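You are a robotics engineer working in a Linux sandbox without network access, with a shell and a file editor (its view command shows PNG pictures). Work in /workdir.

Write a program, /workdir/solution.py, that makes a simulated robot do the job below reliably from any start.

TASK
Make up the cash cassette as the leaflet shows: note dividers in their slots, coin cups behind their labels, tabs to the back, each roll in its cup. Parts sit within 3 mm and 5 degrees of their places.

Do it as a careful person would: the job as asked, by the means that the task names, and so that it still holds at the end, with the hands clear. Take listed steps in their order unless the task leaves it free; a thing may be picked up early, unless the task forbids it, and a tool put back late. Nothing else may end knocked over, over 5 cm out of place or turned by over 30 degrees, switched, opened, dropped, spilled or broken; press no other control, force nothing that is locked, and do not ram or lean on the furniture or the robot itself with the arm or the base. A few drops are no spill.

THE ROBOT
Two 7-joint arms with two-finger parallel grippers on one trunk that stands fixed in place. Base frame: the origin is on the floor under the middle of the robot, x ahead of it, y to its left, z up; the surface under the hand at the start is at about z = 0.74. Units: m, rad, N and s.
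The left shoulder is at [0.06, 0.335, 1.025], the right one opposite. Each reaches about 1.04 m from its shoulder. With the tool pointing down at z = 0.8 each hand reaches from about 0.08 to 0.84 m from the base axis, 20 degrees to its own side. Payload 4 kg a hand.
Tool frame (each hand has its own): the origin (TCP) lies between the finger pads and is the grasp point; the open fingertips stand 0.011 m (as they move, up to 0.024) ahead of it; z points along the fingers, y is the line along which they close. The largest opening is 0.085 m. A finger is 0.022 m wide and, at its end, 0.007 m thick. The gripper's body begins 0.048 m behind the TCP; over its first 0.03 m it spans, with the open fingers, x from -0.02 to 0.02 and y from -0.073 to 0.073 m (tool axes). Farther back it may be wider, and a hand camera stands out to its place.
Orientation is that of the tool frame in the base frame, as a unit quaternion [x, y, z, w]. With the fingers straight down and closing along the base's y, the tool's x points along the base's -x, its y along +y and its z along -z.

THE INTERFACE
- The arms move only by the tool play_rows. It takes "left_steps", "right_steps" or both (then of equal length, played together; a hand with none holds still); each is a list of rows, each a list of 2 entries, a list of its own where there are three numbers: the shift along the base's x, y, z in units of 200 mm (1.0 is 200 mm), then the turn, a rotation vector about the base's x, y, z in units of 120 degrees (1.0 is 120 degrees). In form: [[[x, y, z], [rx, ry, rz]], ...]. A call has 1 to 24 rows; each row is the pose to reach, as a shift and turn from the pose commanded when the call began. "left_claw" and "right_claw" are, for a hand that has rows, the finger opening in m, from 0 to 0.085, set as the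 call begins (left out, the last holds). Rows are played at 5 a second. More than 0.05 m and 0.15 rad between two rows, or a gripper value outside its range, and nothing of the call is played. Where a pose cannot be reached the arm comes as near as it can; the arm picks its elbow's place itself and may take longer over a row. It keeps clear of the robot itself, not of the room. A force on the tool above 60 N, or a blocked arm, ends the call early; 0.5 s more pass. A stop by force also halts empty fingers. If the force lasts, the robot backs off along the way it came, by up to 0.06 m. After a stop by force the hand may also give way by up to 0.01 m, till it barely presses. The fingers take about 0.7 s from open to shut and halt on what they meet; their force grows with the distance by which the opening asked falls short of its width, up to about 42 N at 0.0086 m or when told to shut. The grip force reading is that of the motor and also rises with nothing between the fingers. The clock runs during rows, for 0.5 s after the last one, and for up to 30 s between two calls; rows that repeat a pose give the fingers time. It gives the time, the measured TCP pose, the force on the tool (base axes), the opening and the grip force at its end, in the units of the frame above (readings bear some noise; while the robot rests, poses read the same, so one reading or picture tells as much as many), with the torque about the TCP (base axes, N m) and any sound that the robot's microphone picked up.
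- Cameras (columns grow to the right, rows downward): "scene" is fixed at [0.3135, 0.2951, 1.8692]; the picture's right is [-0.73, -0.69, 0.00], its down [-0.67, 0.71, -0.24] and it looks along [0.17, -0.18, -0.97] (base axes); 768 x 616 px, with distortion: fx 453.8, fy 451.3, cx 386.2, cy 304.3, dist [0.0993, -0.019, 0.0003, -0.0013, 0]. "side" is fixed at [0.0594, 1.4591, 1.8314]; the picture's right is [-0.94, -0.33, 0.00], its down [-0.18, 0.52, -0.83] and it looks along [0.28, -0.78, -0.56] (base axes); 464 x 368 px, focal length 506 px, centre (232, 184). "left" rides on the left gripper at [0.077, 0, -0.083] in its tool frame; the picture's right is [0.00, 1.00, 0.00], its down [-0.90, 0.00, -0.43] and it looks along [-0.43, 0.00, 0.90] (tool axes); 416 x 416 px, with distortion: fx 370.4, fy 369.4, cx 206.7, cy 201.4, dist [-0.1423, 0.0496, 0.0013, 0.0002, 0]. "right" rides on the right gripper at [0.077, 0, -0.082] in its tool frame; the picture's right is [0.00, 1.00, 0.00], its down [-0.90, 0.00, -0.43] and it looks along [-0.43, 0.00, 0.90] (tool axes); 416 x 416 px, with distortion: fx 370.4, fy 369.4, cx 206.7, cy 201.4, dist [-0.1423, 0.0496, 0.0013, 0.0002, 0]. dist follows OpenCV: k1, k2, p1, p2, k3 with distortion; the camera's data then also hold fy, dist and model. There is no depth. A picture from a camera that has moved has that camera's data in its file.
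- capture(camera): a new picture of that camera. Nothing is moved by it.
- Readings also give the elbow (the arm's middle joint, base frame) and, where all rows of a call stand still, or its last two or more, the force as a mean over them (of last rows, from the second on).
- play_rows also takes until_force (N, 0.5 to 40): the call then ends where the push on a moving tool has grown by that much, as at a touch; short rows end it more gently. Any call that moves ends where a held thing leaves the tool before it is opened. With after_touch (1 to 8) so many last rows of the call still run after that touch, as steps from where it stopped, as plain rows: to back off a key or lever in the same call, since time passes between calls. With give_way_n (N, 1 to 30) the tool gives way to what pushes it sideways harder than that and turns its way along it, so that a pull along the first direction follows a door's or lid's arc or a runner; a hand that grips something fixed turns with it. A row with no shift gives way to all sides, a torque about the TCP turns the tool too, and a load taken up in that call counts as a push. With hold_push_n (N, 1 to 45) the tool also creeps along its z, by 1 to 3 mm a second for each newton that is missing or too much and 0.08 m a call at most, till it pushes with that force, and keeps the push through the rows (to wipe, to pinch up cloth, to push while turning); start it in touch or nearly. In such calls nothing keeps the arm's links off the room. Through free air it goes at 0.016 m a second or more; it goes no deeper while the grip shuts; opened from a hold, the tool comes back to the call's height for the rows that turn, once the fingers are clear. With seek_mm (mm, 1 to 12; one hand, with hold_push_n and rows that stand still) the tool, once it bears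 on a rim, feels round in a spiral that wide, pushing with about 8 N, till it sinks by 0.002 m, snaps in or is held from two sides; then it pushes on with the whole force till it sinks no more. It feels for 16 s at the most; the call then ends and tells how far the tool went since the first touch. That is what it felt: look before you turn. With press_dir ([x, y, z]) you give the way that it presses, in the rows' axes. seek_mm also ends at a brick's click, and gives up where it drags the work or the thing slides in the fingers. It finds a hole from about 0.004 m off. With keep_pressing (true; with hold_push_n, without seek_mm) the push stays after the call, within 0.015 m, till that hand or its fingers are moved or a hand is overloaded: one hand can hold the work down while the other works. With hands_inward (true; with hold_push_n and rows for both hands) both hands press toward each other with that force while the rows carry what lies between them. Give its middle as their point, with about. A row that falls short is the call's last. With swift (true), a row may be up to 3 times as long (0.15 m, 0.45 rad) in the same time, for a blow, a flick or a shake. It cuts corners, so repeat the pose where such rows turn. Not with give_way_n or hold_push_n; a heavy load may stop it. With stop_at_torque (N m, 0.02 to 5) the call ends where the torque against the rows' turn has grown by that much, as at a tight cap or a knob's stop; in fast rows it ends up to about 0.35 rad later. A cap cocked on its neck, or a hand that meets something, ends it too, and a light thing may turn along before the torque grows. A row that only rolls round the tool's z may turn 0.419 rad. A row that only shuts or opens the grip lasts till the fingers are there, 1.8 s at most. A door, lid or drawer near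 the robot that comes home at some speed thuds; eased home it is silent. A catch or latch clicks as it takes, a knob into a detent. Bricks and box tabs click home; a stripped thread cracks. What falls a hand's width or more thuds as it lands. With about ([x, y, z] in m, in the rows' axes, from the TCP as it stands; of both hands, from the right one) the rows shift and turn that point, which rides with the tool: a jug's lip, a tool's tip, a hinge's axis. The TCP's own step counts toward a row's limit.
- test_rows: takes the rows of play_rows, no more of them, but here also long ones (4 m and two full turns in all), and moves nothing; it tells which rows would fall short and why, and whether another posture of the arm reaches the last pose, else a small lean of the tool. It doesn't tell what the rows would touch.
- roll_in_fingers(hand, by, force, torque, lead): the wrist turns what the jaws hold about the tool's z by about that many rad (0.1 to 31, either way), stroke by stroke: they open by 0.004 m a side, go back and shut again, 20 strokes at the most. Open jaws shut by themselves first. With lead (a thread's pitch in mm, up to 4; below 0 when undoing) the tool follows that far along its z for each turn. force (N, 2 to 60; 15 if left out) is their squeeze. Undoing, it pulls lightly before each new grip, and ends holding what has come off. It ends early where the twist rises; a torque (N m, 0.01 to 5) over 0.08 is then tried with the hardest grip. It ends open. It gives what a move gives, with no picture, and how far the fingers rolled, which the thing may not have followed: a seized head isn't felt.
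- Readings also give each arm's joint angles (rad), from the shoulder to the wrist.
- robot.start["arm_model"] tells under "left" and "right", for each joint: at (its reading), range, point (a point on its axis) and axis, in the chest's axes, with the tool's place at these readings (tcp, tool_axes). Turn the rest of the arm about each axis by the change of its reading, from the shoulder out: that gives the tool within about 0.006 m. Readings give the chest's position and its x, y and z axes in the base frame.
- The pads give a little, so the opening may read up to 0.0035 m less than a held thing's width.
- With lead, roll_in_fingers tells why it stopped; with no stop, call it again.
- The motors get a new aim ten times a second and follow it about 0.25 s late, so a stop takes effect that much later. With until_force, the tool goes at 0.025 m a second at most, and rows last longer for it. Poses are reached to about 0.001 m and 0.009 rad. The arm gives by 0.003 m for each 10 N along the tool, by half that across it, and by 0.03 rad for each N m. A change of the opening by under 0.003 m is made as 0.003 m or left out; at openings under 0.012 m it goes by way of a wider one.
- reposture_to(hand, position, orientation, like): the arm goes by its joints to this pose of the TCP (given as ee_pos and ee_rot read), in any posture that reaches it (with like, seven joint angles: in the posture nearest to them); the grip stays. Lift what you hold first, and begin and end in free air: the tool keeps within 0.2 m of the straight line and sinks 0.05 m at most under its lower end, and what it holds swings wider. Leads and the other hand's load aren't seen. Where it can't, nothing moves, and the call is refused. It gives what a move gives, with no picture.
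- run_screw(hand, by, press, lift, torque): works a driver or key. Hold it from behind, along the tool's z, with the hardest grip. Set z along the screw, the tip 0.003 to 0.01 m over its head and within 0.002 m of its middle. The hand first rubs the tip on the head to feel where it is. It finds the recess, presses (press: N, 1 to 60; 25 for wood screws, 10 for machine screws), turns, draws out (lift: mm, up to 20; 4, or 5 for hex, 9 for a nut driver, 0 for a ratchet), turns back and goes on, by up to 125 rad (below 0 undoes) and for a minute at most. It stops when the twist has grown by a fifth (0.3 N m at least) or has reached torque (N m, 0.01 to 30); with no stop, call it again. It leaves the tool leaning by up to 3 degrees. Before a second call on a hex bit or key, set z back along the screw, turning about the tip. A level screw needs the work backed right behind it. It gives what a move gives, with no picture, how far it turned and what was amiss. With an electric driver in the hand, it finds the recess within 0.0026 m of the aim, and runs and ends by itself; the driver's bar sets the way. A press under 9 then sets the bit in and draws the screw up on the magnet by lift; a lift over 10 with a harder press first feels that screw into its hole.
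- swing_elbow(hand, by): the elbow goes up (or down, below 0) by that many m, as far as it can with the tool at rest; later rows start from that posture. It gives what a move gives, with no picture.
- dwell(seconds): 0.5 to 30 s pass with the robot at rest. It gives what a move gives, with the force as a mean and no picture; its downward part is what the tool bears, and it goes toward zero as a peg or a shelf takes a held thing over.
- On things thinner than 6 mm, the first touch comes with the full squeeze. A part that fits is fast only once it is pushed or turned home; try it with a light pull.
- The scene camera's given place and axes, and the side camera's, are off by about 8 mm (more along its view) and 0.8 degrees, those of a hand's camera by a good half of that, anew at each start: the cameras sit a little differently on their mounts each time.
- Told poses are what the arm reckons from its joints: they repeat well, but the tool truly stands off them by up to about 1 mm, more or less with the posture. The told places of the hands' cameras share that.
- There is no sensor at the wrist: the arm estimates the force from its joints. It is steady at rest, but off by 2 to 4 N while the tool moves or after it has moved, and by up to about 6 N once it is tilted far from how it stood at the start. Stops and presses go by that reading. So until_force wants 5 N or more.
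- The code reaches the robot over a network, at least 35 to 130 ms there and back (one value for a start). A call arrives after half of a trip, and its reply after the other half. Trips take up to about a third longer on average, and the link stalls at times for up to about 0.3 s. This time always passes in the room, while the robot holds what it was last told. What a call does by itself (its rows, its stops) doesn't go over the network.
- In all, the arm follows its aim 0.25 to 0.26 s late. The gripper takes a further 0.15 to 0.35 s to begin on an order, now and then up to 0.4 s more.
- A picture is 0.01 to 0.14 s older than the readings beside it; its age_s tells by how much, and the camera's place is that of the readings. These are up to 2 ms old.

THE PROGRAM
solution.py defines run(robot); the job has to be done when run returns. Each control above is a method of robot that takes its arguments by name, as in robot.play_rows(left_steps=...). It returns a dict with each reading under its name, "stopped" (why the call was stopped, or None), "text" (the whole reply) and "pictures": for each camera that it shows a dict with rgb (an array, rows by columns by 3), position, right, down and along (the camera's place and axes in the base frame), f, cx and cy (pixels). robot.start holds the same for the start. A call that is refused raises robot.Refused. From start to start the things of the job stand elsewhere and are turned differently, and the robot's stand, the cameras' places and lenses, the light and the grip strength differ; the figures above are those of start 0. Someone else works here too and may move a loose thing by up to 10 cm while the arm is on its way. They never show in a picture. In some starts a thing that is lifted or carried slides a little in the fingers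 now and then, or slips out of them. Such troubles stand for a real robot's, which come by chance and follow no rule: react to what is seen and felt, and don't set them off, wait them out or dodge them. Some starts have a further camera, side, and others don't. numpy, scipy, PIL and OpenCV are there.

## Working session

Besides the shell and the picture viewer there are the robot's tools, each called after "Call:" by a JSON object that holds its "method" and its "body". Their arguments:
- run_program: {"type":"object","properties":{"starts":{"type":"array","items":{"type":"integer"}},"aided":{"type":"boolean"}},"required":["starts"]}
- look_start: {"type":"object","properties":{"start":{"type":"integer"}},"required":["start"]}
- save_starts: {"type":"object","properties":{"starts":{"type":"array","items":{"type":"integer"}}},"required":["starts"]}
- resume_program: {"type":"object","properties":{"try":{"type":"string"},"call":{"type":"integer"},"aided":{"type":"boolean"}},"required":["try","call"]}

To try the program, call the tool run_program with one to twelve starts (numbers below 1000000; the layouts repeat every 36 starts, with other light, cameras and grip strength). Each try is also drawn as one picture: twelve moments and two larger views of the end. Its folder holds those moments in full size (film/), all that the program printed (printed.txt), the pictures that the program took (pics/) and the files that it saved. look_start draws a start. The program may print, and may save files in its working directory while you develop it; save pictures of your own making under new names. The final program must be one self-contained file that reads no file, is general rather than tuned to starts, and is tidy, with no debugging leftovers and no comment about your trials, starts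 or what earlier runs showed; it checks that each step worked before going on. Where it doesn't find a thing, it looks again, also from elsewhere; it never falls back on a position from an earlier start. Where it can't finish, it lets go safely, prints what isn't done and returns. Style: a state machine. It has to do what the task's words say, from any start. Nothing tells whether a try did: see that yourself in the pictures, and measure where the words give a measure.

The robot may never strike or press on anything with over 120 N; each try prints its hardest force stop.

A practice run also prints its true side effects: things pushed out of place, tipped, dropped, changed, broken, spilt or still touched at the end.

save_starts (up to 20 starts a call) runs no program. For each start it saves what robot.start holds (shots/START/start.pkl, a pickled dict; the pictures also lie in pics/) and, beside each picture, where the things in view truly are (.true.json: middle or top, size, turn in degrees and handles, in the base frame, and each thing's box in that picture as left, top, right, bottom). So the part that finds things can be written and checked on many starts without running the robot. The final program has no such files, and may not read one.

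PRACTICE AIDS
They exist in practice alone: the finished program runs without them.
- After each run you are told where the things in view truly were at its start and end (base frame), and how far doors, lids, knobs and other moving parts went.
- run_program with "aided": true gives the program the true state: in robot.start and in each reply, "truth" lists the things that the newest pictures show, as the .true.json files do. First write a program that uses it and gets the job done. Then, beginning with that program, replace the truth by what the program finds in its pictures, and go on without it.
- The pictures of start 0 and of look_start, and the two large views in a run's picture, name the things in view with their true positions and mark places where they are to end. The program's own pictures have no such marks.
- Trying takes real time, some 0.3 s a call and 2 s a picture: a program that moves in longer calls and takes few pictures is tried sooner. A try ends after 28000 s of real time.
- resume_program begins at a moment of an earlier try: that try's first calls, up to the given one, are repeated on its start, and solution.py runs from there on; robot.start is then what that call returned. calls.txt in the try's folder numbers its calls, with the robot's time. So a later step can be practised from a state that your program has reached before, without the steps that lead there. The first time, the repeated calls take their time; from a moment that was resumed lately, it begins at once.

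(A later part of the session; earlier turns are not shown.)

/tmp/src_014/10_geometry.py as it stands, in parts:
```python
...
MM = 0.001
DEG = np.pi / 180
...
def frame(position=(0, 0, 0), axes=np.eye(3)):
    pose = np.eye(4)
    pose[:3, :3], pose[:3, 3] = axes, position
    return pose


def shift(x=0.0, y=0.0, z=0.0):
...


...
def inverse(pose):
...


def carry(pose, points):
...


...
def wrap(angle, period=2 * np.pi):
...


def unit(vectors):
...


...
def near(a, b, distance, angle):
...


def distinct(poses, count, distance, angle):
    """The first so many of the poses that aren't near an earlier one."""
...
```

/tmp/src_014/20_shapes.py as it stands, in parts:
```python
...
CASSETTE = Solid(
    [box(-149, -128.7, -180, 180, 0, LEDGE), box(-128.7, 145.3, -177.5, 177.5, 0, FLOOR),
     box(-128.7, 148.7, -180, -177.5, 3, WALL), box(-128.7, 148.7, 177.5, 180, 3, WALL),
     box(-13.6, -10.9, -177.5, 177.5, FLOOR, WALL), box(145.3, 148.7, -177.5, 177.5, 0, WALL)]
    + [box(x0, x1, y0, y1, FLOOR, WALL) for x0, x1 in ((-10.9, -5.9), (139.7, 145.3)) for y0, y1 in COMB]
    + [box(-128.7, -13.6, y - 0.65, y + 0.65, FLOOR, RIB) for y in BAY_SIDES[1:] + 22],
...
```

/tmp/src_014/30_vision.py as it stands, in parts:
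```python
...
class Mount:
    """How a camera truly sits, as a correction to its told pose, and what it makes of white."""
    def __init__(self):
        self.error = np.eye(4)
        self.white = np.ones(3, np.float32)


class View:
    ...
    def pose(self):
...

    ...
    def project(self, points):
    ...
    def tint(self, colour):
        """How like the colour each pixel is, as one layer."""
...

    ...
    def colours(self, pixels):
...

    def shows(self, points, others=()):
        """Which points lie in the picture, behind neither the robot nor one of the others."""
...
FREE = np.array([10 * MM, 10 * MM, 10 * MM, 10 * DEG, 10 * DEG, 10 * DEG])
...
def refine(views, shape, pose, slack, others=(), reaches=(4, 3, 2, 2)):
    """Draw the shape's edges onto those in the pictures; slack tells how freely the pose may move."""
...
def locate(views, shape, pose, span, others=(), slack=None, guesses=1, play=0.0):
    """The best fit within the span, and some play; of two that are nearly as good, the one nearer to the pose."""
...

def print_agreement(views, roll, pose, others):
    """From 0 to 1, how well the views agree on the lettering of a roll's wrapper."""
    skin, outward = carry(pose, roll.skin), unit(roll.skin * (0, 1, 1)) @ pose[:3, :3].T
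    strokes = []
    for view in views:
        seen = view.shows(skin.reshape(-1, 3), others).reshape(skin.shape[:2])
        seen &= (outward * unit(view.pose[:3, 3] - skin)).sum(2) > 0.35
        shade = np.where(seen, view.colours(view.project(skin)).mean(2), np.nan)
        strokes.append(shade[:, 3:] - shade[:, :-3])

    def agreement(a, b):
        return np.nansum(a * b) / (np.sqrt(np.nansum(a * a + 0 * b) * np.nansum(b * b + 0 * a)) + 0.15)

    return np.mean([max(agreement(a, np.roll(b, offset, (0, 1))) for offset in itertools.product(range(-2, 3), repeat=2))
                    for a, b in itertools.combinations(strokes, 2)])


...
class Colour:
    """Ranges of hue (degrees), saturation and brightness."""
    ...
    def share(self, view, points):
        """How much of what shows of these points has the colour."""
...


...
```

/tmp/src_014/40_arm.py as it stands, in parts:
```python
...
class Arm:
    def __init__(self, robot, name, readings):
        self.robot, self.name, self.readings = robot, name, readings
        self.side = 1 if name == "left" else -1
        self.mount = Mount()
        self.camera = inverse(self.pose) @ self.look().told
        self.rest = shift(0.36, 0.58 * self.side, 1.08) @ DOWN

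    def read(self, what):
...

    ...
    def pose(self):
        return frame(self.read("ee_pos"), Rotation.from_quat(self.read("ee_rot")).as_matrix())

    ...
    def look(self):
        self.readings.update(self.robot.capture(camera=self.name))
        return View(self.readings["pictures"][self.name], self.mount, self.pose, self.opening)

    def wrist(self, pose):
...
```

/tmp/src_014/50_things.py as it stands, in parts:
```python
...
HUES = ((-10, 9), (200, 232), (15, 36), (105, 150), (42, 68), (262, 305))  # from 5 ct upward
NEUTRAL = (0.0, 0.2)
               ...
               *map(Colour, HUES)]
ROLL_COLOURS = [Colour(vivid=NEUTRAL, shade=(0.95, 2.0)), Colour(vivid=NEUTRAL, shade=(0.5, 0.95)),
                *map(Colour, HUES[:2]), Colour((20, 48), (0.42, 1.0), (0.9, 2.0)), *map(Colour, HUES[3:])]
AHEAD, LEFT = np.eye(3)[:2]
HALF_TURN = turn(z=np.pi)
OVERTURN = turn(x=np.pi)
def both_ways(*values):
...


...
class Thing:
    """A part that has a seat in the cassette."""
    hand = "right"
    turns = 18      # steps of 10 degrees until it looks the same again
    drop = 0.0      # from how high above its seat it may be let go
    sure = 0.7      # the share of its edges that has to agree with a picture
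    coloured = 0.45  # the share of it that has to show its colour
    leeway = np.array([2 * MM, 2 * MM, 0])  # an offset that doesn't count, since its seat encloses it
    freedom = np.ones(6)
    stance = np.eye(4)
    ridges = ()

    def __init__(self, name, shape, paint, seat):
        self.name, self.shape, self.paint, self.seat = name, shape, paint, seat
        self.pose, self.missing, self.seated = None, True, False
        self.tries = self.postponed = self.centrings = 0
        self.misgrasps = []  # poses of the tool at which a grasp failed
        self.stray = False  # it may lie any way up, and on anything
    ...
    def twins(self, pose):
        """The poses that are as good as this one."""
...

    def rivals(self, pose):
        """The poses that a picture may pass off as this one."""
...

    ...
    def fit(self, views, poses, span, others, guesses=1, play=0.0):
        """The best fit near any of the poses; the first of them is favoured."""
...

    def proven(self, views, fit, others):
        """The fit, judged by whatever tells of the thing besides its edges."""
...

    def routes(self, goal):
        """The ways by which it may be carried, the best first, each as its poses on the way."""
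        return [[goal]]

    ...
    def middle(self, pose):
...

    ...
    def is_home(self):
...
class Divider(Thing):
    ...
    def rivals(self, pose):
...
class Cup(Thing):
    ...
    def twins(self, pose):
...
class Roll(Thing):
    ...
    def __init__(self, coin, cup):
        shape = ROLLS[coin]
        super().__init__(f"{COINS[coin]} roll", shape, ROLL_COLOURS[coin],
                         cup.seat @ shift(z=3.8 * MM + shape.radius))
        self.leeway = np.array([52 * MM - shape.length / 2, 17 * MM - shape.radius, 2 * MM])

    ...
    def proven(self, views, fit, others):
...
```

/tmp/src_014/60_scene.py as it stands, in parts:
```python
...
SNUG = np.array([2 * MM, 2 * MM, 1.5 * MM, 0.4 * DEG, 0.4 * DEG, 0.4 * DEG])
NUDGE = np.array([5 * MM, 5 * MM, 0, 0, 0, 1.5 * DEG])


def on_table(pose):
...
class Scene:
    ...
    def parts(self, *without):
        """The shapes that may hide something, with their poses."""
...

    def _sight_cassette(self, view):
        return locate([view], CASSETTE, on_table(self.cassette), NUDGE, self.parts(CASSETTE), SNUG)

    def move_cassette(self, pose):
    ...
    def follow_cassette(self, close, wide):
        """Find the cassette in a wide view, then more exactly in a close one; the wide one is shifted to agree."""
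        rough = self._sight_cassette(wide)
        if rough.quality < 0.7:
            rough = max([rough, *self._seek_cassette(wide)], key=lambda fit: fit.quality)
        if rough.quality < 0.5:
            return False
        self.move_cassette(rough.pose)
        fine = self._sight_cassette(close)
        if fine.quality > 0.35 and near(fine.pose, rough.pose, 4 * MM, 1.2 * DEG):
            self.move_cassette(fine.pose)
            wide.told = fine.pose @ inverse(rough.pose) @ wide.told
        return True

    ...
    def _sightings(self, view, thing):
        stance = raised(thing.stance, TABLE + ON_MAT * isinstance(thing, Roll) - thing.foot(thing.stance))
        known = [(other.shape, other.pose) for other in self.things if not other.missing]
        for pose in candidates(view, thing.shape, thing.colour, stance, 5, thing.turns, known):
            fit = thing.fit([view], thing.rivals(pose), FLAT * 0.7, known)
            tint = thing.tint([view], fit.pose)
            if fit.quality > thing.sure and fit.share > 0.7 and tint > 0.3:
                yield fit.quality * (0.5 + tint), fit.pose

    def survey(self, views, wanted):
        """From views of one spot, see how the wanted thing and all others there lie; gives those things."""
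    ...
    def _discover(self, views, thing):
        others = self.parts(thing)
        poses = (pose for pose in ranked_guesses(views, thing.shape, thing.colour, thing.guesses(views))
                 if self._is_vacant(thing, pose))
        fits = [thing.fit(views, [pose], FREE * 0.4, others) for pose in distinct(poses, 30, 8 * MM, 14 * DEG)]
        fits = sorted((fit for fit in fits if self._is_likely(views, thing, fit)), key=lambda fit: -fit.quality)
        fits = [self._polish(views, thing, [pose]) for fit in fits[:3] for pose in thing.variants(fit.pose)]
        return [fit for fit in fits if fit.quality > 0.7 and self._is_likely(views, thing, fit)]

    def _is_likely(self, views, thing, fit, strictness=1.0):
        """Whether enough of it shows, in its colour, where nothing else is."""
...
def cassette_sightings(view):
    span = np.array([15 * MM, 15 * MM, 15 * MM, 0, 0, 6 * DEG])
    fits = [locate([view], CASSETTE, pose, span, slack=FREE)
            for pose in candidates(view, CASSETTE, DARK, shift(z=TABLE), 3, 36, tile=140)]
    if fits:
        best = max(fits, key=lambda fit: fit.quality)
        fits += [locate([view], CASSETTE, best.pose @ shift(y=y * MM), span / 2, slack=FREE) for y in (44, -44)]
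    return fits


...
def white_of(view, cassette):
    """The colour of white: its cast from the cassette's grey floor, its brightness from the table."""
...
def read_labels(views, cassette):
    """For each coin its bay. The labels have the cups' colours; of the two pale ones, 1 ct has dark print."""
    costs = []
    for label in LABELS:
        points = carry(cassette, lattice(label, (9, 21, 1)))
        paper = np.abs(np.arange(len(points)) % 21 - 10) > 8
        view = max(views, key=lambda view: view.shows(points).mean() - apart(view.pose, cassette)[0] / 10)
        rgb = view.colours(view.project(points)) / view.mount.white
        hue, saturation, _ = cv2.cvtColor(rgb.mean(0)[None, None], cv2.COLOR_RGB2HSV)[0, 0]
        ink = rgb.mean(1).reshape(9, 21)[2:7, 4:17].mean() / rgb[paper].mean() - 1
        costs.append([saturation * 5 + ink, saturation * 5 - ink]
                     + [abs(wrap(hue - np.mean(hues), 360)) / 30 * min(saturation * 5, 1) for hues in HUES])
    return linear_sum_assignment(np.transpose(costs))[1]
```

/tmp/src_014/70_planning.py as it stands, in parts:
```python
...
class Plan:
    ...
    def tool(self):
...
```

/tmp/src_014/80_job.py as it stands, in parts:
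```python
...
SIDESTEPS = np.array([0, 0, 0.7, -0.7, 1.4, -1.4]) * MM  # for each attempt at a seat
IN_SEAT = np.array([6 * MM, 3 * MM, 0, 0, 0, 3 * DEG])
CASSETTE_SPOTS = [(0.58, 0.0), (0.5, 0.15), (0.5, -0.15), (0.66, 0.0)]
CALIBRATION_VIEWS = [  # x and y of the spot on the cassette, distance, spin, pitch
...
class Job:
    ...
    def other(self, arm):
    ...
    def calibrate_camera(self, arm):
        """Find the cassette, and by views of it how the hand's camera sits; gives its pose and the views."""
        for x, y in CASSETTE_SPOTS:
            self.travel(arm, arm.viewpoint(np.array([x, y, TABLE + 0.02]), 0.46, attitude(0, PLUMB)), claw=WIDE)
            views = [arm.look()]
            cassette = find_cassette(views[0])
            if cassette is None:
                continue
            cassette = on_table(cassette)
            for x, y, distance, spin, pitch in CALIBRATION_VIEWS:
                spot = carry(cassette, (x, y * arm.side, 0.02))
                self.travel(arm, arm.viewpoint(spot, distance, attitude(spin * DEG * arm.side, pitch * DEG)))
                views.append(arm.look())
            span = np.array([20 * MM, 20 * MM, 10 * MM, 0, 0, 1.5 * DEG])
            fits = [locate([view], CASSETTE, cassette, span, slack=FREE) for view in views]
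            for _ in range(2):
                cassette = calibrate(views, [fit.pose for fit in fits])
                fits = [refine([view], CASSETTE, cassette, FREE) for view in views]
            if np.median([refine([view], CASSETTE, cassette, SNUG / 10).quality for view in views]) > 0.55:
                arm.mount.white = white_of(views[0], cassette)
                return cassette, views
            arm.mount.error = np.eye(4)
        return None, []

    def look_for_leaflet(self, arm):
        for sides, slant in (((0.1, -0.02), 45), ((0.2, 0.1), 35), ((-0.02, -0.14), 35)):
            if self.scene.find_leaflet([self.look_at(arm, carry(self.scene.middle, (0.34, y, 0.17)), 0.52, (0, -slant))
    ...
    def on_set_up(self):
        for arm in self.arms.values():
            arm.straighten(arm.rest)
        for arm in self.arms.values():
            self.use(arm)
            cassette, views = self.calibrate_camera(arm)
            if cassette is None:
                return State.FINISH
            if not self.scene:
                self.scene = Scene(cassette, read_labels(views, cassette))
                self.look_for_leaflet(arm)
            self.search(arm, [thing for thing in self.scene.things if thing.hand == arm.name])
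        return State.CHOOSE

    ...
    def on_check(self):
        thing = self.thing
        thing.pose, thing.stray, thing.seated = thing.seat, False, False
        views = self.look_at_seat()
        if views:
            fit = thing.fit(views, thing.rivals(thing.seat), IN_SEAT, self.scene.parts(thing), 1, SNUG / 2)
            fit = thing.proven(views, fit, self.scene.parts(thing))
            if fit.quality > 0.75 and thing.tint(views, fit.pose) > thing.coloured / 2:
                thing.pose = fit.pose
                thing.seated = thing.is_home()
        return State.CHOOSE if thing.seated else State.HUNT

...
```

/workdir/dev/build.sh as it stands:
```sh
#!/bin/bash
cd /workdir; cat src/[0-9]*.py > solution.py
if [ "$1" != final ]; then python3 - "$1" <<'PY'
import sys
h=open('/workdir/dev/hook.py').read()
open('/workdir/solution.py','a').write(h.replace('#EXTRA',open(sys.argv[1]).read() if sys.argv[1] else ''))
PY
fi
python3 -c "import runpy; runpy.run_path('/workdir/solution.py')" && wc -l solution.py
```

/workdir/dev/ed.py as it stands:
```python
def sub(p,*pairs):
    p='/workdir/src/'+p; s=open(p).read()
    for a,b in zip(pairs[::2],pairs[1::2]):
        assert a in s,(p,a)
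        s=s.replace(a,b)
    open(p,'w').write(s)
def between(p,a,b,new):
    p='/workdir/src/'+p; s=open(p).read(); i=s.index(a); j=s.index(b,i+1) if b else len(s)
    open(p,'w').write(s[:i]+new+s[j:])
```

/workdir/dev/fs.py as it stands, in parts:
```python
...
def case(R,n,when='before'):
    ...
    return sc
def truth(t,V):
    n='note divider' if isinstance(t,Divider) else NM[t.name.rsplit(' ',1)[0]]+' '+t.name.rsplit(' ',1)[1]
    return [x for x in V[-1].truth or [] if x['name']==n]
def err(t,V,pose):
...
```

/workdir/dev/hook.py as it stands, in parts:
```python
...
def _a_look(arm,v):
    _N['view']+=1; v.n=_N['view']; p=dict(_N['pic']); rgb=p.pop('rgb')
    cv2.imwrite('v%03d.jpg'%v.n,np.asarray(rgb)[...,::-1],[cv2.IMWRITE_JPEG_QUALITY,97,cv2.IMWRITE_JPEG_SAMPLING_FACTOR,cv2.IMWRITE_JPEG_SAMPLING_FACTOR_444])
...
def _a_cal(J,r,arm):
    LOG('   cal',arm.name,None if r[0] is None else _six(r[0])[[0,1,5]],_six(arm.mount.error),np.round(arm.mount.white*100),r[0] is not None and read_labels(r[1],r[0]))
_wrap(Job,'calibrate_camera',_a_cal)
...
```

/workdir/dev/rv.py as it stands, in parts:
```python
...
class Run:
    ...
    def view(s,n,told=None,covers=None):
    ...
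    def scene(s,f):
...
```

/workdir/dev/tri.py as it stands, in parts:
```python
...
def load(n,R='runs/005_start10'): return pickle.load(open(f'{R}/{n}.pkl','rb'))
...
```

View /workdir/view/a.png

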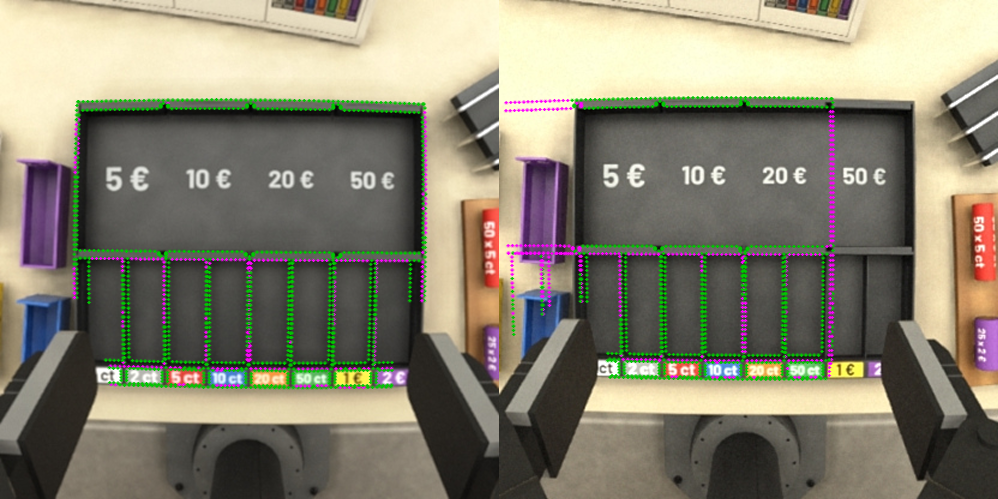

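```bash
cd /workdir/dev; cat > e.py <<'E'
from ed import *
sub('60_scene.py',
"""        fits += [locate([view], CASSETTE, best.pose @ shift(y=y * MM), span / 2, slack=FREE) for y in (44, -44)]
""","""        fits += [locate([view], CASSETTE, best.pose @ shift(y=bays * 44 * MM), span / 2, slack=FREE)
                 for bays in both_ways(1, 2, 3, 4)]
""",
"""    def _sight_cassette(self, view):
        return locate([view], CASSETTE, on_table(self.cassette), NUDGE, self.parts(CASSETTE), SNUG)
""","""    def _sight_cassette(self, view, span=NUDGE):
        return locate([view], CASSETTE, on_table(self.cassette), span, self.parts(CASSETTE), SNUG, 2)
""",
"""        rough = self._sight_cassette(wide)
""","""        usual = np.median(wide.mount.offsets[-7:], 0)
        wide.told = frame(usual) @ wide.told
        rough = self._sight_cassette(wide)
""",
"""        fine = self._sight_cassette(close)
        if fine.quality > 0.35 and near(fine.pose, rough.pose, 4 * MM, 1.2 * DEG):
            self.move_cassette(fine.pose)
            wide.told = fine.pose @ inverse(rough.pose) @ wide.told
""","""        fine = self._sight_cassette(close, NUDGE / 2)
        if fine.quality > 0.5 and near(fine.pose, rough.pose, 4 * MM, 1.2 * DEG):
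            self.move_cassette(fine.pose)
            wide.told = fine.pose @ inverse(rough.pose) @ wide.told
            wide.mount.offsets.append(usual + (fine.pose - rough.pose)[:3, 3])
""",
"""            if fit.quality > thing.sure and fit.share > 0.7 and tint > 0.3:
""","""            if fit.quality > thing.sure and fit.share > 0.7 and tint > 0.3 and thing.is_laid_out(view, fit.pose):
""",
"""        return [fit for fit in fits if fit.quality > 0.7 and self._is_likely(views, thing, fit)]
""","""        return [fit for fit in fits if fit.quality > 0.7 and self._is_likely(views, thing, fit)
                and thing.has_own_print(views, fit.pose, others)]
""",
'''"""For each coin its bay. The labels have the cups' colours; of the two pale ones, 1 ct has dark print."""''',
'''"""For each coin its bay, or None. The labels have the cups' colours; of the pale ones, 1 ct has dark print."""''',
"""    return linear_sum_assignment(np.transpose(costs))[1]
""","""    coins, bays = linear_sum_assignment(np.transpose(costs))
    return bays if np.array(costs)[bays, coins].max() < 0.8 else None
""",
"""                     + [abs(wrap(hue - np.mean(hues), 360)) / 30 * min(saturation * 5, 1) for hues in HUES])""",
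"""                     + [abs(wrap(hue - np.mean(hues), 360)) / 30 + (saturation < 0.12) for hues in HUES])""")
sub('30_vision.py',"""        self.white = np.ones(3, np.float32)
""","""        self.white = np.ones(3, np.float32)
        self.offsets = [np.zeros(3)]  # shifts that brought its views from the side in line with the other camera's
""")
sub('40_arm.py',"""        self.mount = Mount()
""","""        self.mount = Mount()
        self.offset = np.zeros(3)  # brings its told positions in line with the other arm's
""",
"""frame(self.read("ee_pos"), Rotation""","""frame(self.read("ee_pos") + self.offset, Rotation""",
"""        return View(self.readings["pictures"][self.name], self.mount, self.pose, self.opening)
""","""        picture = self.readings["pictures"][self.name]
        return View(dict(picture, position=picture["position"] + self.offset), self.mount, self.pose, self.opening)
""")
sub('50_things.py',"""AHEAD, LEFT = np.eye(3)[:2]
""","""MAT = Colour((20, 42), (0.3, 0.65))
AHEAD, LEFT = np.eye(3)[:2]
""",
"""    def routes(self, goal):
        \"\"\"The ways""","""    def has_own_print(self, views, pose, others=()):
        return True

    def is_laid_out(self, view, pose):
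        \"\"\"Whether it shows as one of its kind does before it has been touched.\"\"\"
        return True

    def routes(self, goal):
        \"\"\"The ways""",
"""        self.leeway = np.array([52 * MM""","""        self.ink = {0: -1, 1: 1}.get(coin, 0)
        self.leeway = np.array([52 * MM""",
"""    def routes(self, goal):
        \"\"\"Across""","""    def has_own_print(self, views, pose, others=()):
        \"\"\"Of the two pale wrappers, one has dark lettering and the other bright.\"\"\"
        return not self.ink or self.ink * print_contrast(views, self.shape, self.twins(pose)[0], others) > 0.015

    def is_laid_out(self, view, pose):
        beside = np.array(list(itertools.product((-20, 0, 20), (-22, 22), [-8]))) * MM
        return MAT.share(view, carry(pose, beside)) > 0.3 and self.has_own_print([view], pose)

    def routes(self, goal):
        \"\"\"Across""",
"""ROLL_COLOURS = [Colour(vivid=NEUTRAL, shade=(0.95, 2.0)), Colour(vivid=NEUTRAL, shade=(0.5, 0.95)),""",
"""ROLL_COLOURS = [Colour(vivid=NEUTRAL, shade=(0.9, 2.0)), Colour(vivid=NEUTRAL, shade=(0.5, 1.0)),""")
between('30_vision.py','def print_agreement','    def agreement','''def unrolled(view, roll, pose, others, facing):
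    """The brightness of a roll's wrapper, round it and along it; not a number where it doesn't show."""
    skin, outward = carry(pose, roll.skin), unit(roll.skin * (0, 1, 1)) @ pose[:3, :3].T
    seen = view.shows(skin.reshape(-1, 3), others).reshape(skin.shape[:2])
    seen &= (outward * unit(view.pose[:3, 3] - skin)).sum(2) > facing
    return np.where(seen, view.colours(view.project(skin)).mean(2), np.nan)


def print_contrast(views, roll, pose, others):
    """By what share the lettered middle of a wrapper is brighter than its bare ends."""
    shade = np.vstack([unrolled(view, roll, pose, others, 0.6) for view in views])
    ends = np.hstack([shade[:, :6], shade[:, -6:]])
    ratios = shade[:, 12:-12, None] / (ends[:, None] + 1e-6) - 1
    return np.nansum(ratios) / (np.isfinite(ratios).sum() + 1)


def print_agreement(views, roll, pose, others):
    """From 0 to 1, how well the views agree on the lettering of a roll's wrapper."""
    shades = [unrolled(view, roll, pose, others, 0.35) for view in views]
    strokes = [shade[:, 3:] - shade[:, :-3] for shade in shades]

''')
sub('80_job.py',
'''"""Find the cassette, and by views of it how the hand's camera sits; gives its pose and the views."""''',
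'''"""Find the cassette, and by views of it how the hand's camera sits; gives its pose and its labels."""''',
"""            if np.median([refine([view], CASSETTE, cassette, SNUG / 10).quality for view in views]) > 0.55:
                arm.mount.white = white_of(views[0], cassette)
                return cassette, views
            arm.mount.error = np.eye(4)
        return None, []
""","""            arm.mount.white = white_of(views[0], cassette)
            bays = read_labels(views, cassette)
            if bays is not None and refine(views, CASSETTE, cassette, SNUG / 10).quality > 0.55:
                return cassette, bays
            arm.mount = Mount()
        return None, None
""",
"""            cassette, views = self.calibrate_camera(arm)""","""            cassette, bays = self.calibrate_camera(arm)""",
"""Scene(cassette, read_labels(views, cassette))
                self.look_for_leaflet(arm)
""","""Scene(cassette, bays)
                self.look_for_leaflet(arm)
            arm.offset = (self.scene.middle - cassette)[:3, 3]
""")
E
python3 e.py; sed -i "s/r\[0\] is not None and read_labels(r\[1\],r\[0\]))/r[1])/; s/p=dict(_N\['pic'\]); rgb/p=dict(_N['pic'],position=v.told[:3,3].copy()); rgb/" hook.py
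cat > t.py <<'E'
from fs import *
best={}
for run in sorted(glob.glob('../runs/0*')):
    if os.path.exists(run+'/data.pkl'):
        try:
            R=Run(run.split('/')[-1])
            if R.d['views'] and R.d['views'][1]['truth']: best[int(run.split('start')[1])]=R
        except Exception as e: pass
import lib
L=[]
def lsa(c): r=linear_sum_assignment(c); L.append(c[r].max()); return r
lib.linear_sum_assignment=lsa
for k,R in sorted(best.items()):
    o=[k]
    for h in('left','right'):
        n=[n for n in R.d['views'] if R.d['views'][n]['arm']==h][1]; V=[R.view(n+i) for i in range(6)]
        c=on_table(R.cas); L.clear()
        for y in (0,.044,-.044,.088,-.088): read_labels(V,c@shift(y=y))
        o.append('%.2f/%.2f q%.2f'%(L[0],min(L[1:]),refine(V,CASSETTE,c,SNUG).quality))
    print(*o,end='; ')
E
python3 t.py
```

```text
0 0.18/1.62 q0.86 0.31/1.16 q0.85; 1 0.31/0.87 q0.84 0.33/0.65 q0.83; 2 0.24/2.01 q0.78 0.25/0.79 q0.80; 3 0.28/0.91 q0.85 0.23/1.09 q0.87; 4 0.66/1.52 q0.87 0.20/1.63 q0.86; 5 0.15/1.60 q0.87 0.15/1.25 q0.79; 6 0.15/1.75 q0.83 0.21/1.39 q0.85; 7 0.41/1.76 q0.83 0.53/0.77 q0.84; 8 0.33/1.59 q0.72 0.19/0.95 q0.84; 9 0.12/1.10 q0.85 0.45/1.92 q0.89; 10 0.38/1.11 q0.86 0.38/0.97 q0.80; 11 0.39/0.67 q0.88 0.27/0.72 q0.87; 12 0.19/1.05 q0.88 0.13/1.17 q0.82; 13 0.34/1.01 q0.78 0.31/1.81 q0.86; 14 0.52/1.51 q0.83 0.40/1.13 q0.83; 15 0.32/0.98 q0.85 0.33/1.19 q0.82; 16 0.22/0.22 q0.79 0.25/0.72 q0.79; 17 0.35/0.66 q0.85 0.17/1.04 q0.80; 18 0.33/1.01 q0.85 0.19/1.12 q0.80; 20 0.43/0.54 q0.86 0.32/0.84 q0.78; 21 0.20/0.20 q0.77 0.22/1.09 q0.86; 22 0.36/0.91 q0.82 0.15/1.13 q0.89; 24 0.17/0.53 q0.80 0.28/1.17 q0.85; 25 0.26/0.79 q0.83 0.25/0.98 q0.87; 26 0.32/1.71 q0.84 0.66/0.89 q0.83; 27 0.19/1.04 q0.82 0.25/0.69 q0.83; 28 0.33/0.96 q0.82 0.32/1.11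 q0.82; 29 0.28/1.44 q0.87 0.46/1.20 q0.87; 30 0.39/0.50 q0.86 0.42/0.67 q0.84; 32 0.20/1.68 q0.85 0.18/0.77 q0.79; 
```

```bash
cd /workdir/dev; cat > e.py <<'E'
from ed import *
sub('60_scene.py',
'''"""For each coin its bay, or None. The labels have the cups' colours; of the pale ones, 1 ct has dark print."""''',
'''"""For each coin its bay. The labels have the cups' colours; of the two pale ones, 1 ct has dark print."""''',
"""    coins, bays = linear_sum_assignment(np.transpose(costs))
    return bays if np.array(costs)[bays, coins].max() < 0.8 else None
""","""    return linear_sum_assignment(np.transpose(costs))[1]
""",
"""/ 30 + (saturation < 0.12) for hues in HUES])""",
"""/ 30 * min(saturation * 5, 1) for hues in HUES])""",
"""        fits += [locate([view], CASSETTE, best.pose @ shift(y=bays * 44 * MM), span / 2, slack=FREE)
                 for bays in both_ways(1, 2, 3, 4)]
""","""        fits += [locate([view], CASSETTE, best.pose @ slip, span / 2, slack=FREE) for slip in WHOLE_BAYS]
""",
"""NUDGE = np.array([5 * MM, 5 * MM, 0, 0, 0, 1.5 * DEG])
""","""NUDGE = np.array([5 * MM, 5 * MM, 0, 0, 0, 1.5 * DEG])
WHOLE_BAYS = [shift(y=bays * 44 * MM) for bays in both_ways(1, 2, 3, 4)]  # so shifted, it looks much the same
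""")
sub('80_job.py',
"""            arm.mount.white = white_of(views[0], cassette)
            bays = read_labels(views, cassette)
            if bays is not None and refine(views, CASSETTE, cassette, SNUG / 10).quality > 0.55:
                return cassette, bays
""","""            qualities = [refine(views, CASSETTE, cassette @ slip, SNUG / 10).quality for slip in [np.eye(4), *WHOLE_BAYS]]
            if qualities[0] > max(0.55, *qualities[1:]):
                arm.mount.white = white_of(views[0], cassette)
                return cassette, read_labels(views, cassette)
""")
E
python3 e.py
cat >> fs.py <<'E'
E
python3 - <<'E'
s=open('/workdir/dev/fs.py').read()
s=s.replace("def truth(t,V):","""def latest(pat='0*'):
    best={}
    for run in sorted(glob.glob('../runs/'+pat)):
        try:
            R=Run(run.split('/')[-1])
            if R.d['views'] and R.d['views'][1]['truth']: best[int(run.split('start')[1])]=R
        except Exception as e: pass
    return sorted(best.items())
def truth(t,V):""")
open('/workdir/dev/fs.py','w').write(s)
E
cat > t.py <<'E'
from fs import *
for k,R in latest():
    o=[k]
    for h in('left','right'):
        n=[n for n in R.d['views'] if R.d['views'][n]['arm']==h][1]; V=[R.view(n+i) for i in range(6)]
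        c=refine(V,CASSETTE,on_table(R.cas),SNUG).pose
        q=[refine(V, CASSETTE, c @ slip, SNUG / 10).quality for slip in [np.eye(4), *WHOLE_BAYS]]
        v=R.view(n); v.mount=Mount(); F=[f for f in cassette_sightings(v) if f.share>.4]
        o.append('%.0f/%.0f %.0f/%.0f'%(q[0]*100,max(q[1:])*100,100*max([f.quality for f in F if near(f.pose,c,.025,.1)]+[0]),100*max(f.quality for f in F if not near(f.pose,c,.025,.1))))
    print(*o,end='; ')
E
python3 t.py
```

```text
0 86/73 80/68 85/73 81/70; 1 84/70 83/67 83/70 83/67; 2 78/68 75/67 80/68 75/63; 3 85/73 85/72 87/75 85/72; 4 87/75 84/74 86/76 81/70; 5 87/76 85/74 79/68 75/65; 6 83/72 79/70 85/74 77/69; 7 83/71 77/64 84/74 78/67; 8 72/64 78/67 83/73 79/70; 9 85/73 87/78 89/79 88/80; 10 86/75 81/71 80/72 80/72; 11 88/78 84/78 87/76 84/78; 12 88/75 86/73 82/73 76/66; 13 78/67 79/68 85/75 83/72; 14 83/72 80/72 83/73 80/71; 15 85/74 81/70 82/71 78/68; 16 79/69 75/65 79/68 77/67; 17 85/73 82/68 80/69 82/66; 18 85/72 80/70 80/70 78/69; 20 86/76 81/75 78/69 75/66; 21 77/67 74/65 86/74 80/69; 22 82/71 80/70 89/79 85/79; 24 80/70 77/67 85/74 79/69; 25 84/73 80/72 87/75 87/77; 26 84/73 82/72 83/72 83/71; 27 82/70 78/65 83/71 80/67; 28 82/71 78/71 82/70 77/67; 29 87/76 85/78 87/77 86/77; 30 86/76 83/75 84/73 81/71; 32 85/74 82/72 79/68 77/66; 
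```

```bash
cd /workdir/dev; cat > mg.py <<'E'
from fs import *
import re
from multiprocessing import Pool
def cases(R,state,kind):
    L=open(R.dir+'/log.txt').read(); C=[np.array(m[1].split(),float) for m in re.finditer(r'cal \w+ \[(.*?)\]',L)]
    off=np.r_[(C[1]-C[0])[:2],0]*MM*(abs(C[1]-C[0]).max()<10)*(R.dir.split('/')[-1]<'015')
    R.m['left'].offsets=[off]; R.m['right'].offsets=[-off]; seen=set(); prev=None
    for f in R.d['fits']:
        n=f['views'][0][0]
        if f['state'] not in('align','check') or n in seen or 'cassette' not in f: continue
        seen.add(n); sc=R.scene(f); t=[t for t in sc.things if t.name==f['name']][0]
        V=[R.view(v[0]) for v in f['views']]
        for v,w in zip(V,f['views']): v.covers=w[2]
        if f['state']=='align' and (prev is None or prev[0]!=t.name or n-prev[1]>4): grip=inverse(f['start'])@V[0].tool
        prev=(t.name,n)
        if not isinstance(t,kind): continue
        for x in sc.things: x.seated=x.pose is not None and x is not t and x.is_home()
        t.pose=V[0].tool@inverse(grip) if f['state']=='align' else t.seat
        if not sc.follow_cassette(*V): print('nocas',R.dir,n); continue
        T=truth(t,V)
        if f['state']==state: yield n,sc,t,V,grip,(min(T,key=lambda x:np.linalg.norm(x['centre']-t.middle(t.pose))) if T else None)
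def job(name):
    R=Run(name); out=[]
    for n,sc,t,V,grip,T in cases(R,'align',Roll):
        if not T: continue
        across=np.abs(grip[:3,1])>.7; span=np.r_[10*MM*~across,10*DEG*across]; play=np.r_[1.5*MM*across,.8*DEG*~across]; o=sc.parts(t)
        F=[t.fit(V,[t.pose],span*s,o,g,play) for s,g in((.2,1),(1,3),(2.5,5))]
        e=lambda p:np.linalg.norm(t.middle(p)-T['centre'])/MM
        out.append((name,n,t.name,e(t.pose),[(e(f.pose),f.quality,f.clarity,print_agreement(V,t.shape,t.twins(f.pose)[0],o),t.tint(V,f.pose)) for f in F]))
    return out
if __name__=='__main__':
    names=[r.split('/')[-1] for r in sorted(glob.glob('../runs/01[04]*'))]
    O=sum(Pool(2).map(job,names,1),[]); pickle.dump(O,open('/tmp/mg.pkl','wb')); print(len(O))
E
export OMP_NUM_THREADS=1 OPENBLAS_NUM_THREADS=1; time python3 mg.py; cat > t.py <<'E'
import pickle,numpy as np
np.set_printoptions(suppress=True,precision=2,linewidth=200)
O=pickle.load(open('/tmp/mg.pkl','rb')); E0=np.array([o[3] for o in O]); F=np.array([o[4] for o in O])
print('prior',np.percentile(E0,[50,90,97,100]))
for i in range(3): print(i,'err',np.percentile(F[:,i,0],[50,90,97,100]),'q',np.percentile(F[:,i,1],[0,3,10,50]),'pa',np.percentile(F[:,i,3],[0,3,10,50]))
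for o in O:
    f=np.array(o[4])
    if max(f[:2,0].max(),o[3])>3.5 or (f[2,0]>3.5 and f[2,1]>f[1,1]): print(o[0][1:3],o[0][9:],o[1],o[2][:5],'%.0f'%o[3],*['%.0f q%.0f c%.0f p%.0f t%.0f |'%(x[0],*x[1:]*100) for x in f])
E
python3 t.py
```

```text
multiprocessing.pool.RemoteTraceback: 
"""
Traceback (most recent call last):
  File "/workdir/dev/mg.py", line 24, in job
    for n,sc,t,V,grip,T in cases(R,'align',Roll):
                           ~~~~~^^^^^^^^^^^^^^^^
  File "/workdir/dev/mg.py", line 8, in cases
    for f in R.d['fits']:
             ~~~^^^^^^^^
TypeError: 'NoneType' object is not iterable
"""

The above exception was the direct cause of the following exception:

Traceback (most recent call last):
  File "/workdir/dev/mg.py", line 33, in <module>
    O=sum(Pool(2).map(job,names,1),[]); pickle.dump(O,open('/tmp/mg.pkl','wb')); print(len(O))
          ~~~~~~~~~~~^^^^^^^^^^^^^
TypeError: 'NoneType' object is not iterable

real	5m49.489s
user	8m55.806s
sys	0m4.717s
Traceback (most recent call last):
  File "/workdir/dev/t.py", line 3, in <module>
    O=pickle.load(open('/tmp/mg.pkl','rb')); E0=np.array([o[3] for o in O]); F=np.array([o[4] for o in O])
                  ~~~~^^^^^^^^^^^^^^^^^^^^
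FileNotFoundError: [Errno 2] No such file or directory: '/tmp/mg.pkl'
```

```bash
cd /workdir/dev; sed -i "s/for f in R.d\['fits'\]:/for f in R.d['fits'] or []:/" mg.py; export OMP_NUM_THREADS=1 OPENBLAS_NUM_THREADS=1; python3 mg.py; python3 t.py
```

```text
209
prior [1.11 2.1  2.59 2.8 ]
0 err [1.44 2.52 3.41 5.35] q [0.4  0.49 0.57 0.83] pa [-0.06  0.04  0.2   0.78]
1 err [1.45 2.26 4.28 9.15] q [0.62 0.7  0.75 0.84] pa [-0.04  0.05  0.2   0.78]
2 err [ 1.53  3.6   6.5  32.47] q [0.65 0.7  0.73 0.83] pa [-0.04  0.05  0.2   0.78]
10 9 149 2 ct  0 3 q90 c72 p76 t79 | 4 q89 c77 p77 t77 | 4 q87 c76 p78 t78 |
10 9 151 2 ct  1 2 q75 c61 p80 t81 | 4 q79 c66 p74 t79 | 4 q79 c68 p73 t80 |
14 24 158 1 ct  2 3 q69 c56 p16 t35 | 3 q70 c56 p16 t35 | 10 q74 c57 p7 t46 |
14 24 190 5 ct  2 5 q56 c36 p-6 t96 | 5 q72 c49 p17 t100 | 5 q72 c48 p18 t100 |
14 24 192 5 ct  2 5 q45 c32 p-1 t100 | 5 q70 c48 p8 t100 | 5 q71 c48 p6 t100 |
14 24 194 5 ct  2 1 q53 c37 p83 t91 | 9 q74 c55 p13 t97 | 2 q87 c58 p90 t96 |
14 24 210 5 ct  2 2 q53 c37 p23 t92 | 2 q67 c47 p84 t94 | 6 q75 c59 p73 t100 |
14 24 216 5 ct  2 2 q55 c37 p20 t100 | 6 q79 c57 p45 t100 | 1 q74 c55 p83 t100 |
14 24 218 5 ct  3 2 q60 c35 p25 t95 | 4 q78 c48 p23 t93 | 6 q75 c56 p77 t98 |
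14 24 220 5 ct  3 2 q57 c39 p78 t95 | 7 q80 c60 p17 t100 | 7 q80 c60 p20 t100 |
14 24 224 5 ct  2 1 q52 c32 p32 t100 | 4 q62 c41 p39 t100 | 1 q73 c50 p81 t100 |
14 24 228 5 ct  2 3 q56 c40 p25 t95 | 2 q72 c53 p87 t91 | 7 q78 c60 p65 t99 |
14 24 230 5 ct  2 4 q55 c38 p21 t98 | 4 q82 c57 p73 t100 | 4 q81 c58 p75 t100 |
14 24 232 5 ct  2 5 q40 c29 p12 t99 | 4 q83 c56 p45 t100 | 4 q81 c56 p35 t96 |
14 24 246 10 ct 1 3 q57 c41 p62 t100 | 7 q64 c46 p17 t90 | 7 q72 c49 p12 t87 |
14 24 248 10 ct 2 4 q53 c40 p76 t86 | 2 q71 c50 p47 t88 | 2 q65 c45 p41 t92 |
14 24 292 10 ct 3 3 q48 c34 p44 t92 | 4 q94 c72 p75 t88 | 4 q93 c69 p75 t88 |
```

```bash
cd /workdir/dev; cat > e.py <<'E'
from ed import *
between('80_job.py',"        fit = thing.fit(views, poses, span, self.scene.parts(thing), 3, play)","        if fit.quality > 0.5:",
"""        others = self.scene.parts(thing)
        fit = thing.proven(views, thing.fit(views, poses, span, others, 3, play), others)
        if fit.quality < 0.7:
            far = thing.proven(views, thing.fit(views, poses, span * 2.5, others, 5, play), others)
            fit = far if far.quality > max(fit.quality + 0.05, 0.65) else fit
""")
E
python3 e.py; cat > ck.py <<'E'
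from mg import *
def job(name):
    R=Run(name); out=[]
    for n,sc,t,V,grip,T in cases(R,'check',Roll):
        if not T: continue
        for v in V: v.raw=None
        out.append((name,n,sc,t,[(v.n,v.told,v.covers) for v in V],T))
    return out
if __name__=='__main__':
    names=[r.split('/')[-1] for r in sorted(glob.glob('../runs/01[04]*'))]
    O=sum(Pool(2).map(job,names,1),[]); pickle.dump(O,open('/tmp/ck.pkl','wb')); print(len(O))
E
export OMP_NUM_THREADS=1 OPENBLAS_NUM_THREADS=1; python3 ck.py; cat > t.py <<'E'
from fs import *
from functools import lru_cache
RR=lru_cache(None)(Run); rows=[]
for name,n,sc,t,V,T in pickle.load(open('/tmp/ck.pkl','rb')):
    V=[RR(name).view(*v) for v in V]; o=sc.parts(t); r=[(T['centre'][0]-t.seat[0,3])/MM]
    for dx,sx in((0,6),(0,14),(7,14),(-7,14)):
        f=t.fit(V,[t.seat@shift(dx*MM)],np.r_[sx*MM,IN_SEAT[1:]],o,1,SNUG/2); r+=[(f.pose[0,3]-T['centre'][0])/MM,t.proven(V,f,o).quality]
    rows.append(r)
    if np.abs(r[1::2]).max()>2.5 or abs(r[0])>2.5: print(name,n,t.name,np.array(r))
r=np.array(rows); print(len(r),'true off',np.percentile(r[:,0],[0,5,50,95,100]),'err',np.percentile(r[:,3],[0,5,50,95,100]),'q',np.percentile(r[:,4],[0,5,10,25,50]))
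E
python3 t.py
```

```text
78
010_start20 160 5 ct roll [ -0.22   0.32   0.89   0.31   0.89   0.34   0.9  -23.37   0.79]
010_start22 162 2 ct roll [ 0.59  0.19  0.87  0.19  0.87 17.89  0.83  0.22  0.86]
010_start9 153 2 ct roll [  1.84  -0.39   0.88  -0.4    0.88  14.97   0.86 -15.73   0.87]
010_start9 168 5 ct roll [  1.65  -0.33   0.89  -0.43   0.9   17.51   0.91 -17.27   0.87]
010_start9 176 10 ct roll [  0.35  -0.2    0.89  -0.18   0.88  -0.18   0.89 -17.5    0.79]
014_start17 162 1 ct roll [ 0.6   0.01  0.88 -0.06  0.88 17.89  0.88  0.02  0.88]
014_start18 180 5 ct roll [ 3.89 -1.31  0.9  -1.29  0.9  -1.29  0.9  -1.29  0.9 ]
014_start24 162 1 ct roll [  7.52  -0.59   0.94  -0.59   0.95  -0.64   0.95 -21.62   0.8 ]
014_start24 178 2 ct roll [ 6.36 -0.99  0.93 -0.98  0.93 -0.99  0.93 -1.09  0.93]
014_start24 180 2 ct roll [ 4.42 -1.03  0.92 -1.26  0.89 -1.26  0.89 -1.05  0.92]
014_start24 304 10 ct roll [ 3.06 -1.33  0.71 -1.36  0.69 -1.39  0.69 -1.36  0.69]
014_start26 158 1 ct roll [ 1.72 -0.29  0.93 -0.21  0.91 15.41  0.88 -0.21  0.91]
014_start27 153 1 ct roll [ -0.     0.53   0.9    0.64   0.9   18.43   0.92 -21.45   0.88]
014_start28 165 1 ct roll [ -0.7    1.34   0.91   1.34   0.92  19.38   0.91 -21.29   0.88]
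014_start29 174 1 ct roll [  3.65  -0.14   0.89  -0.13   0.89  14.86   0.88 -21.97   0.86]
014_start29 176 1 ct roll [ -0.71  -0.38   0.86  -0.39   0.86  17.82   0.88 -16.93   0.86]
014_start29 210 10 ct roll [ 0.32 -0.58  0.88 -0.73  0.85 15.41  0.75 -0.62  0.88]
78 true off [-2.43 -0.87  0.26  3.68  7.52] err [-1.36 -1.22 -0.18  0.71  1.34] q [0.6  0.75 0.81 0.85 0.88]
```

```bash
cd /workdir/dev; cat > e.py <<'E'
from ed import *
sub('80_job.py',"IN_SEAT = np.array([6 * MM, 3 * MM, 0, 0, 0, 3 * DEG])\n","","thing.rivals(thing.seat), IN_SEAT,","thing.rivals(thing.seat), thing.play,")
sub('50_things.py',"""    freedom = np.ones(6)
""","""    play = np.array([6 * MM, 3 * MM, 0, 0, 0, 3 * DEG])  # so far round its seat it is looked for
    freedom = np.ones(6)
""","""        self.ink = {""","""        self.play = np.r_[self.leeway[0], Thing.play[1:]]
        self.ink = {""")
sub('60_scene.py',"""        fits = [thing.fit(views, [pose], FREE * 0.4, others) for pose in distinct(poses, 30, 8 * MM, 14 * DEG)]
""","""        seats = [other.seat for other in self.things if type(other) is type(thing) and not other.seated]
        fits = [thing.fit(views, [pose], FREE * 0.4, others) for pose in distinct(poses, 30, 8 * MM, 14 * DEG)]
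        fits += [thing.fit(views, [seat], thing.play, others, 1, SNUG / 2) for seat in seats]
""")
E
python3 e.py; cat > t.py <<'E'
from fs import *
R=Run('014_start9'); sc,t,V=case(R,44); sc.survey(V,t); print(t.name,t.missing,t.seated,t.stray,err(t,V,t.pose))
E
python3 t.py; python3 fs.py 014 4 0.85 2:23:02 9:39:02 25:41:02 25:76:02
```

```text
left note divider False True False 1.4037888640011589
```

View /workdir/view/a.png

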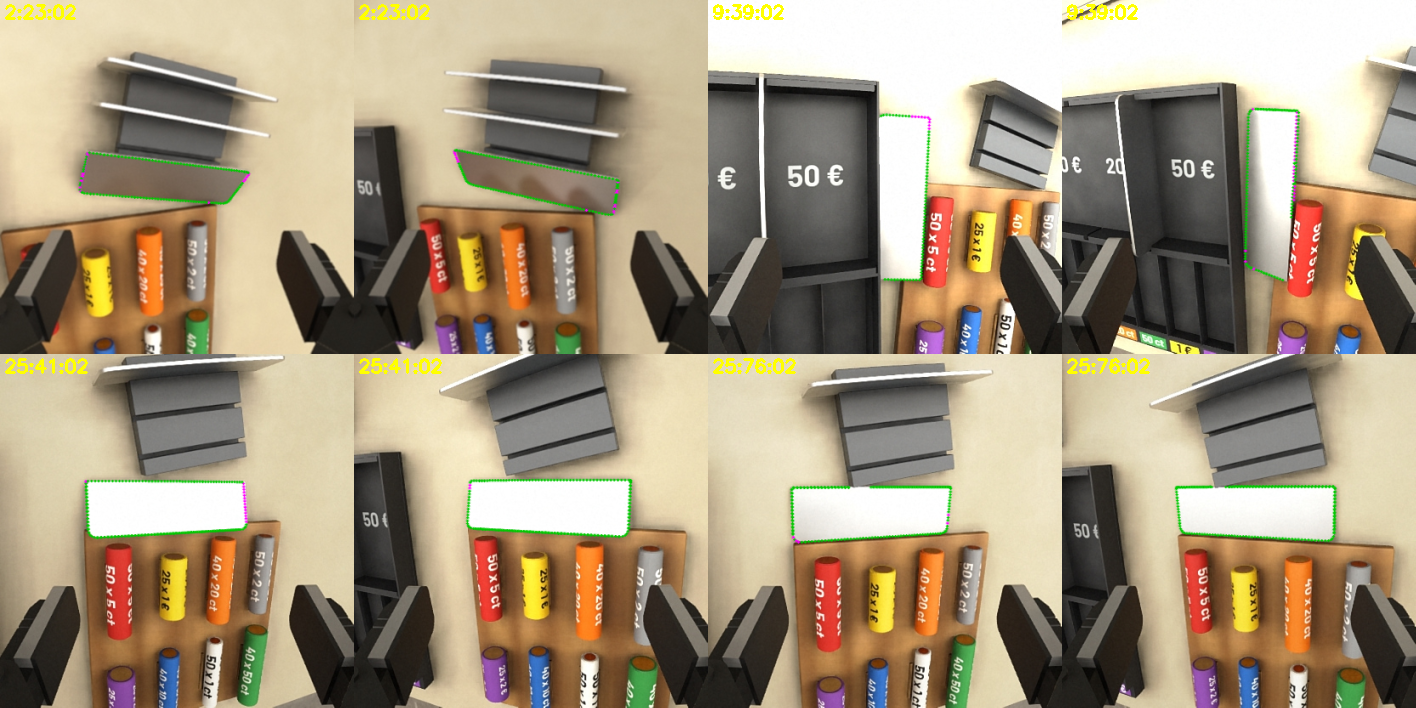

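```bash
cd /workdir; dev/build.sh
```

```text
2251 solution.py
```

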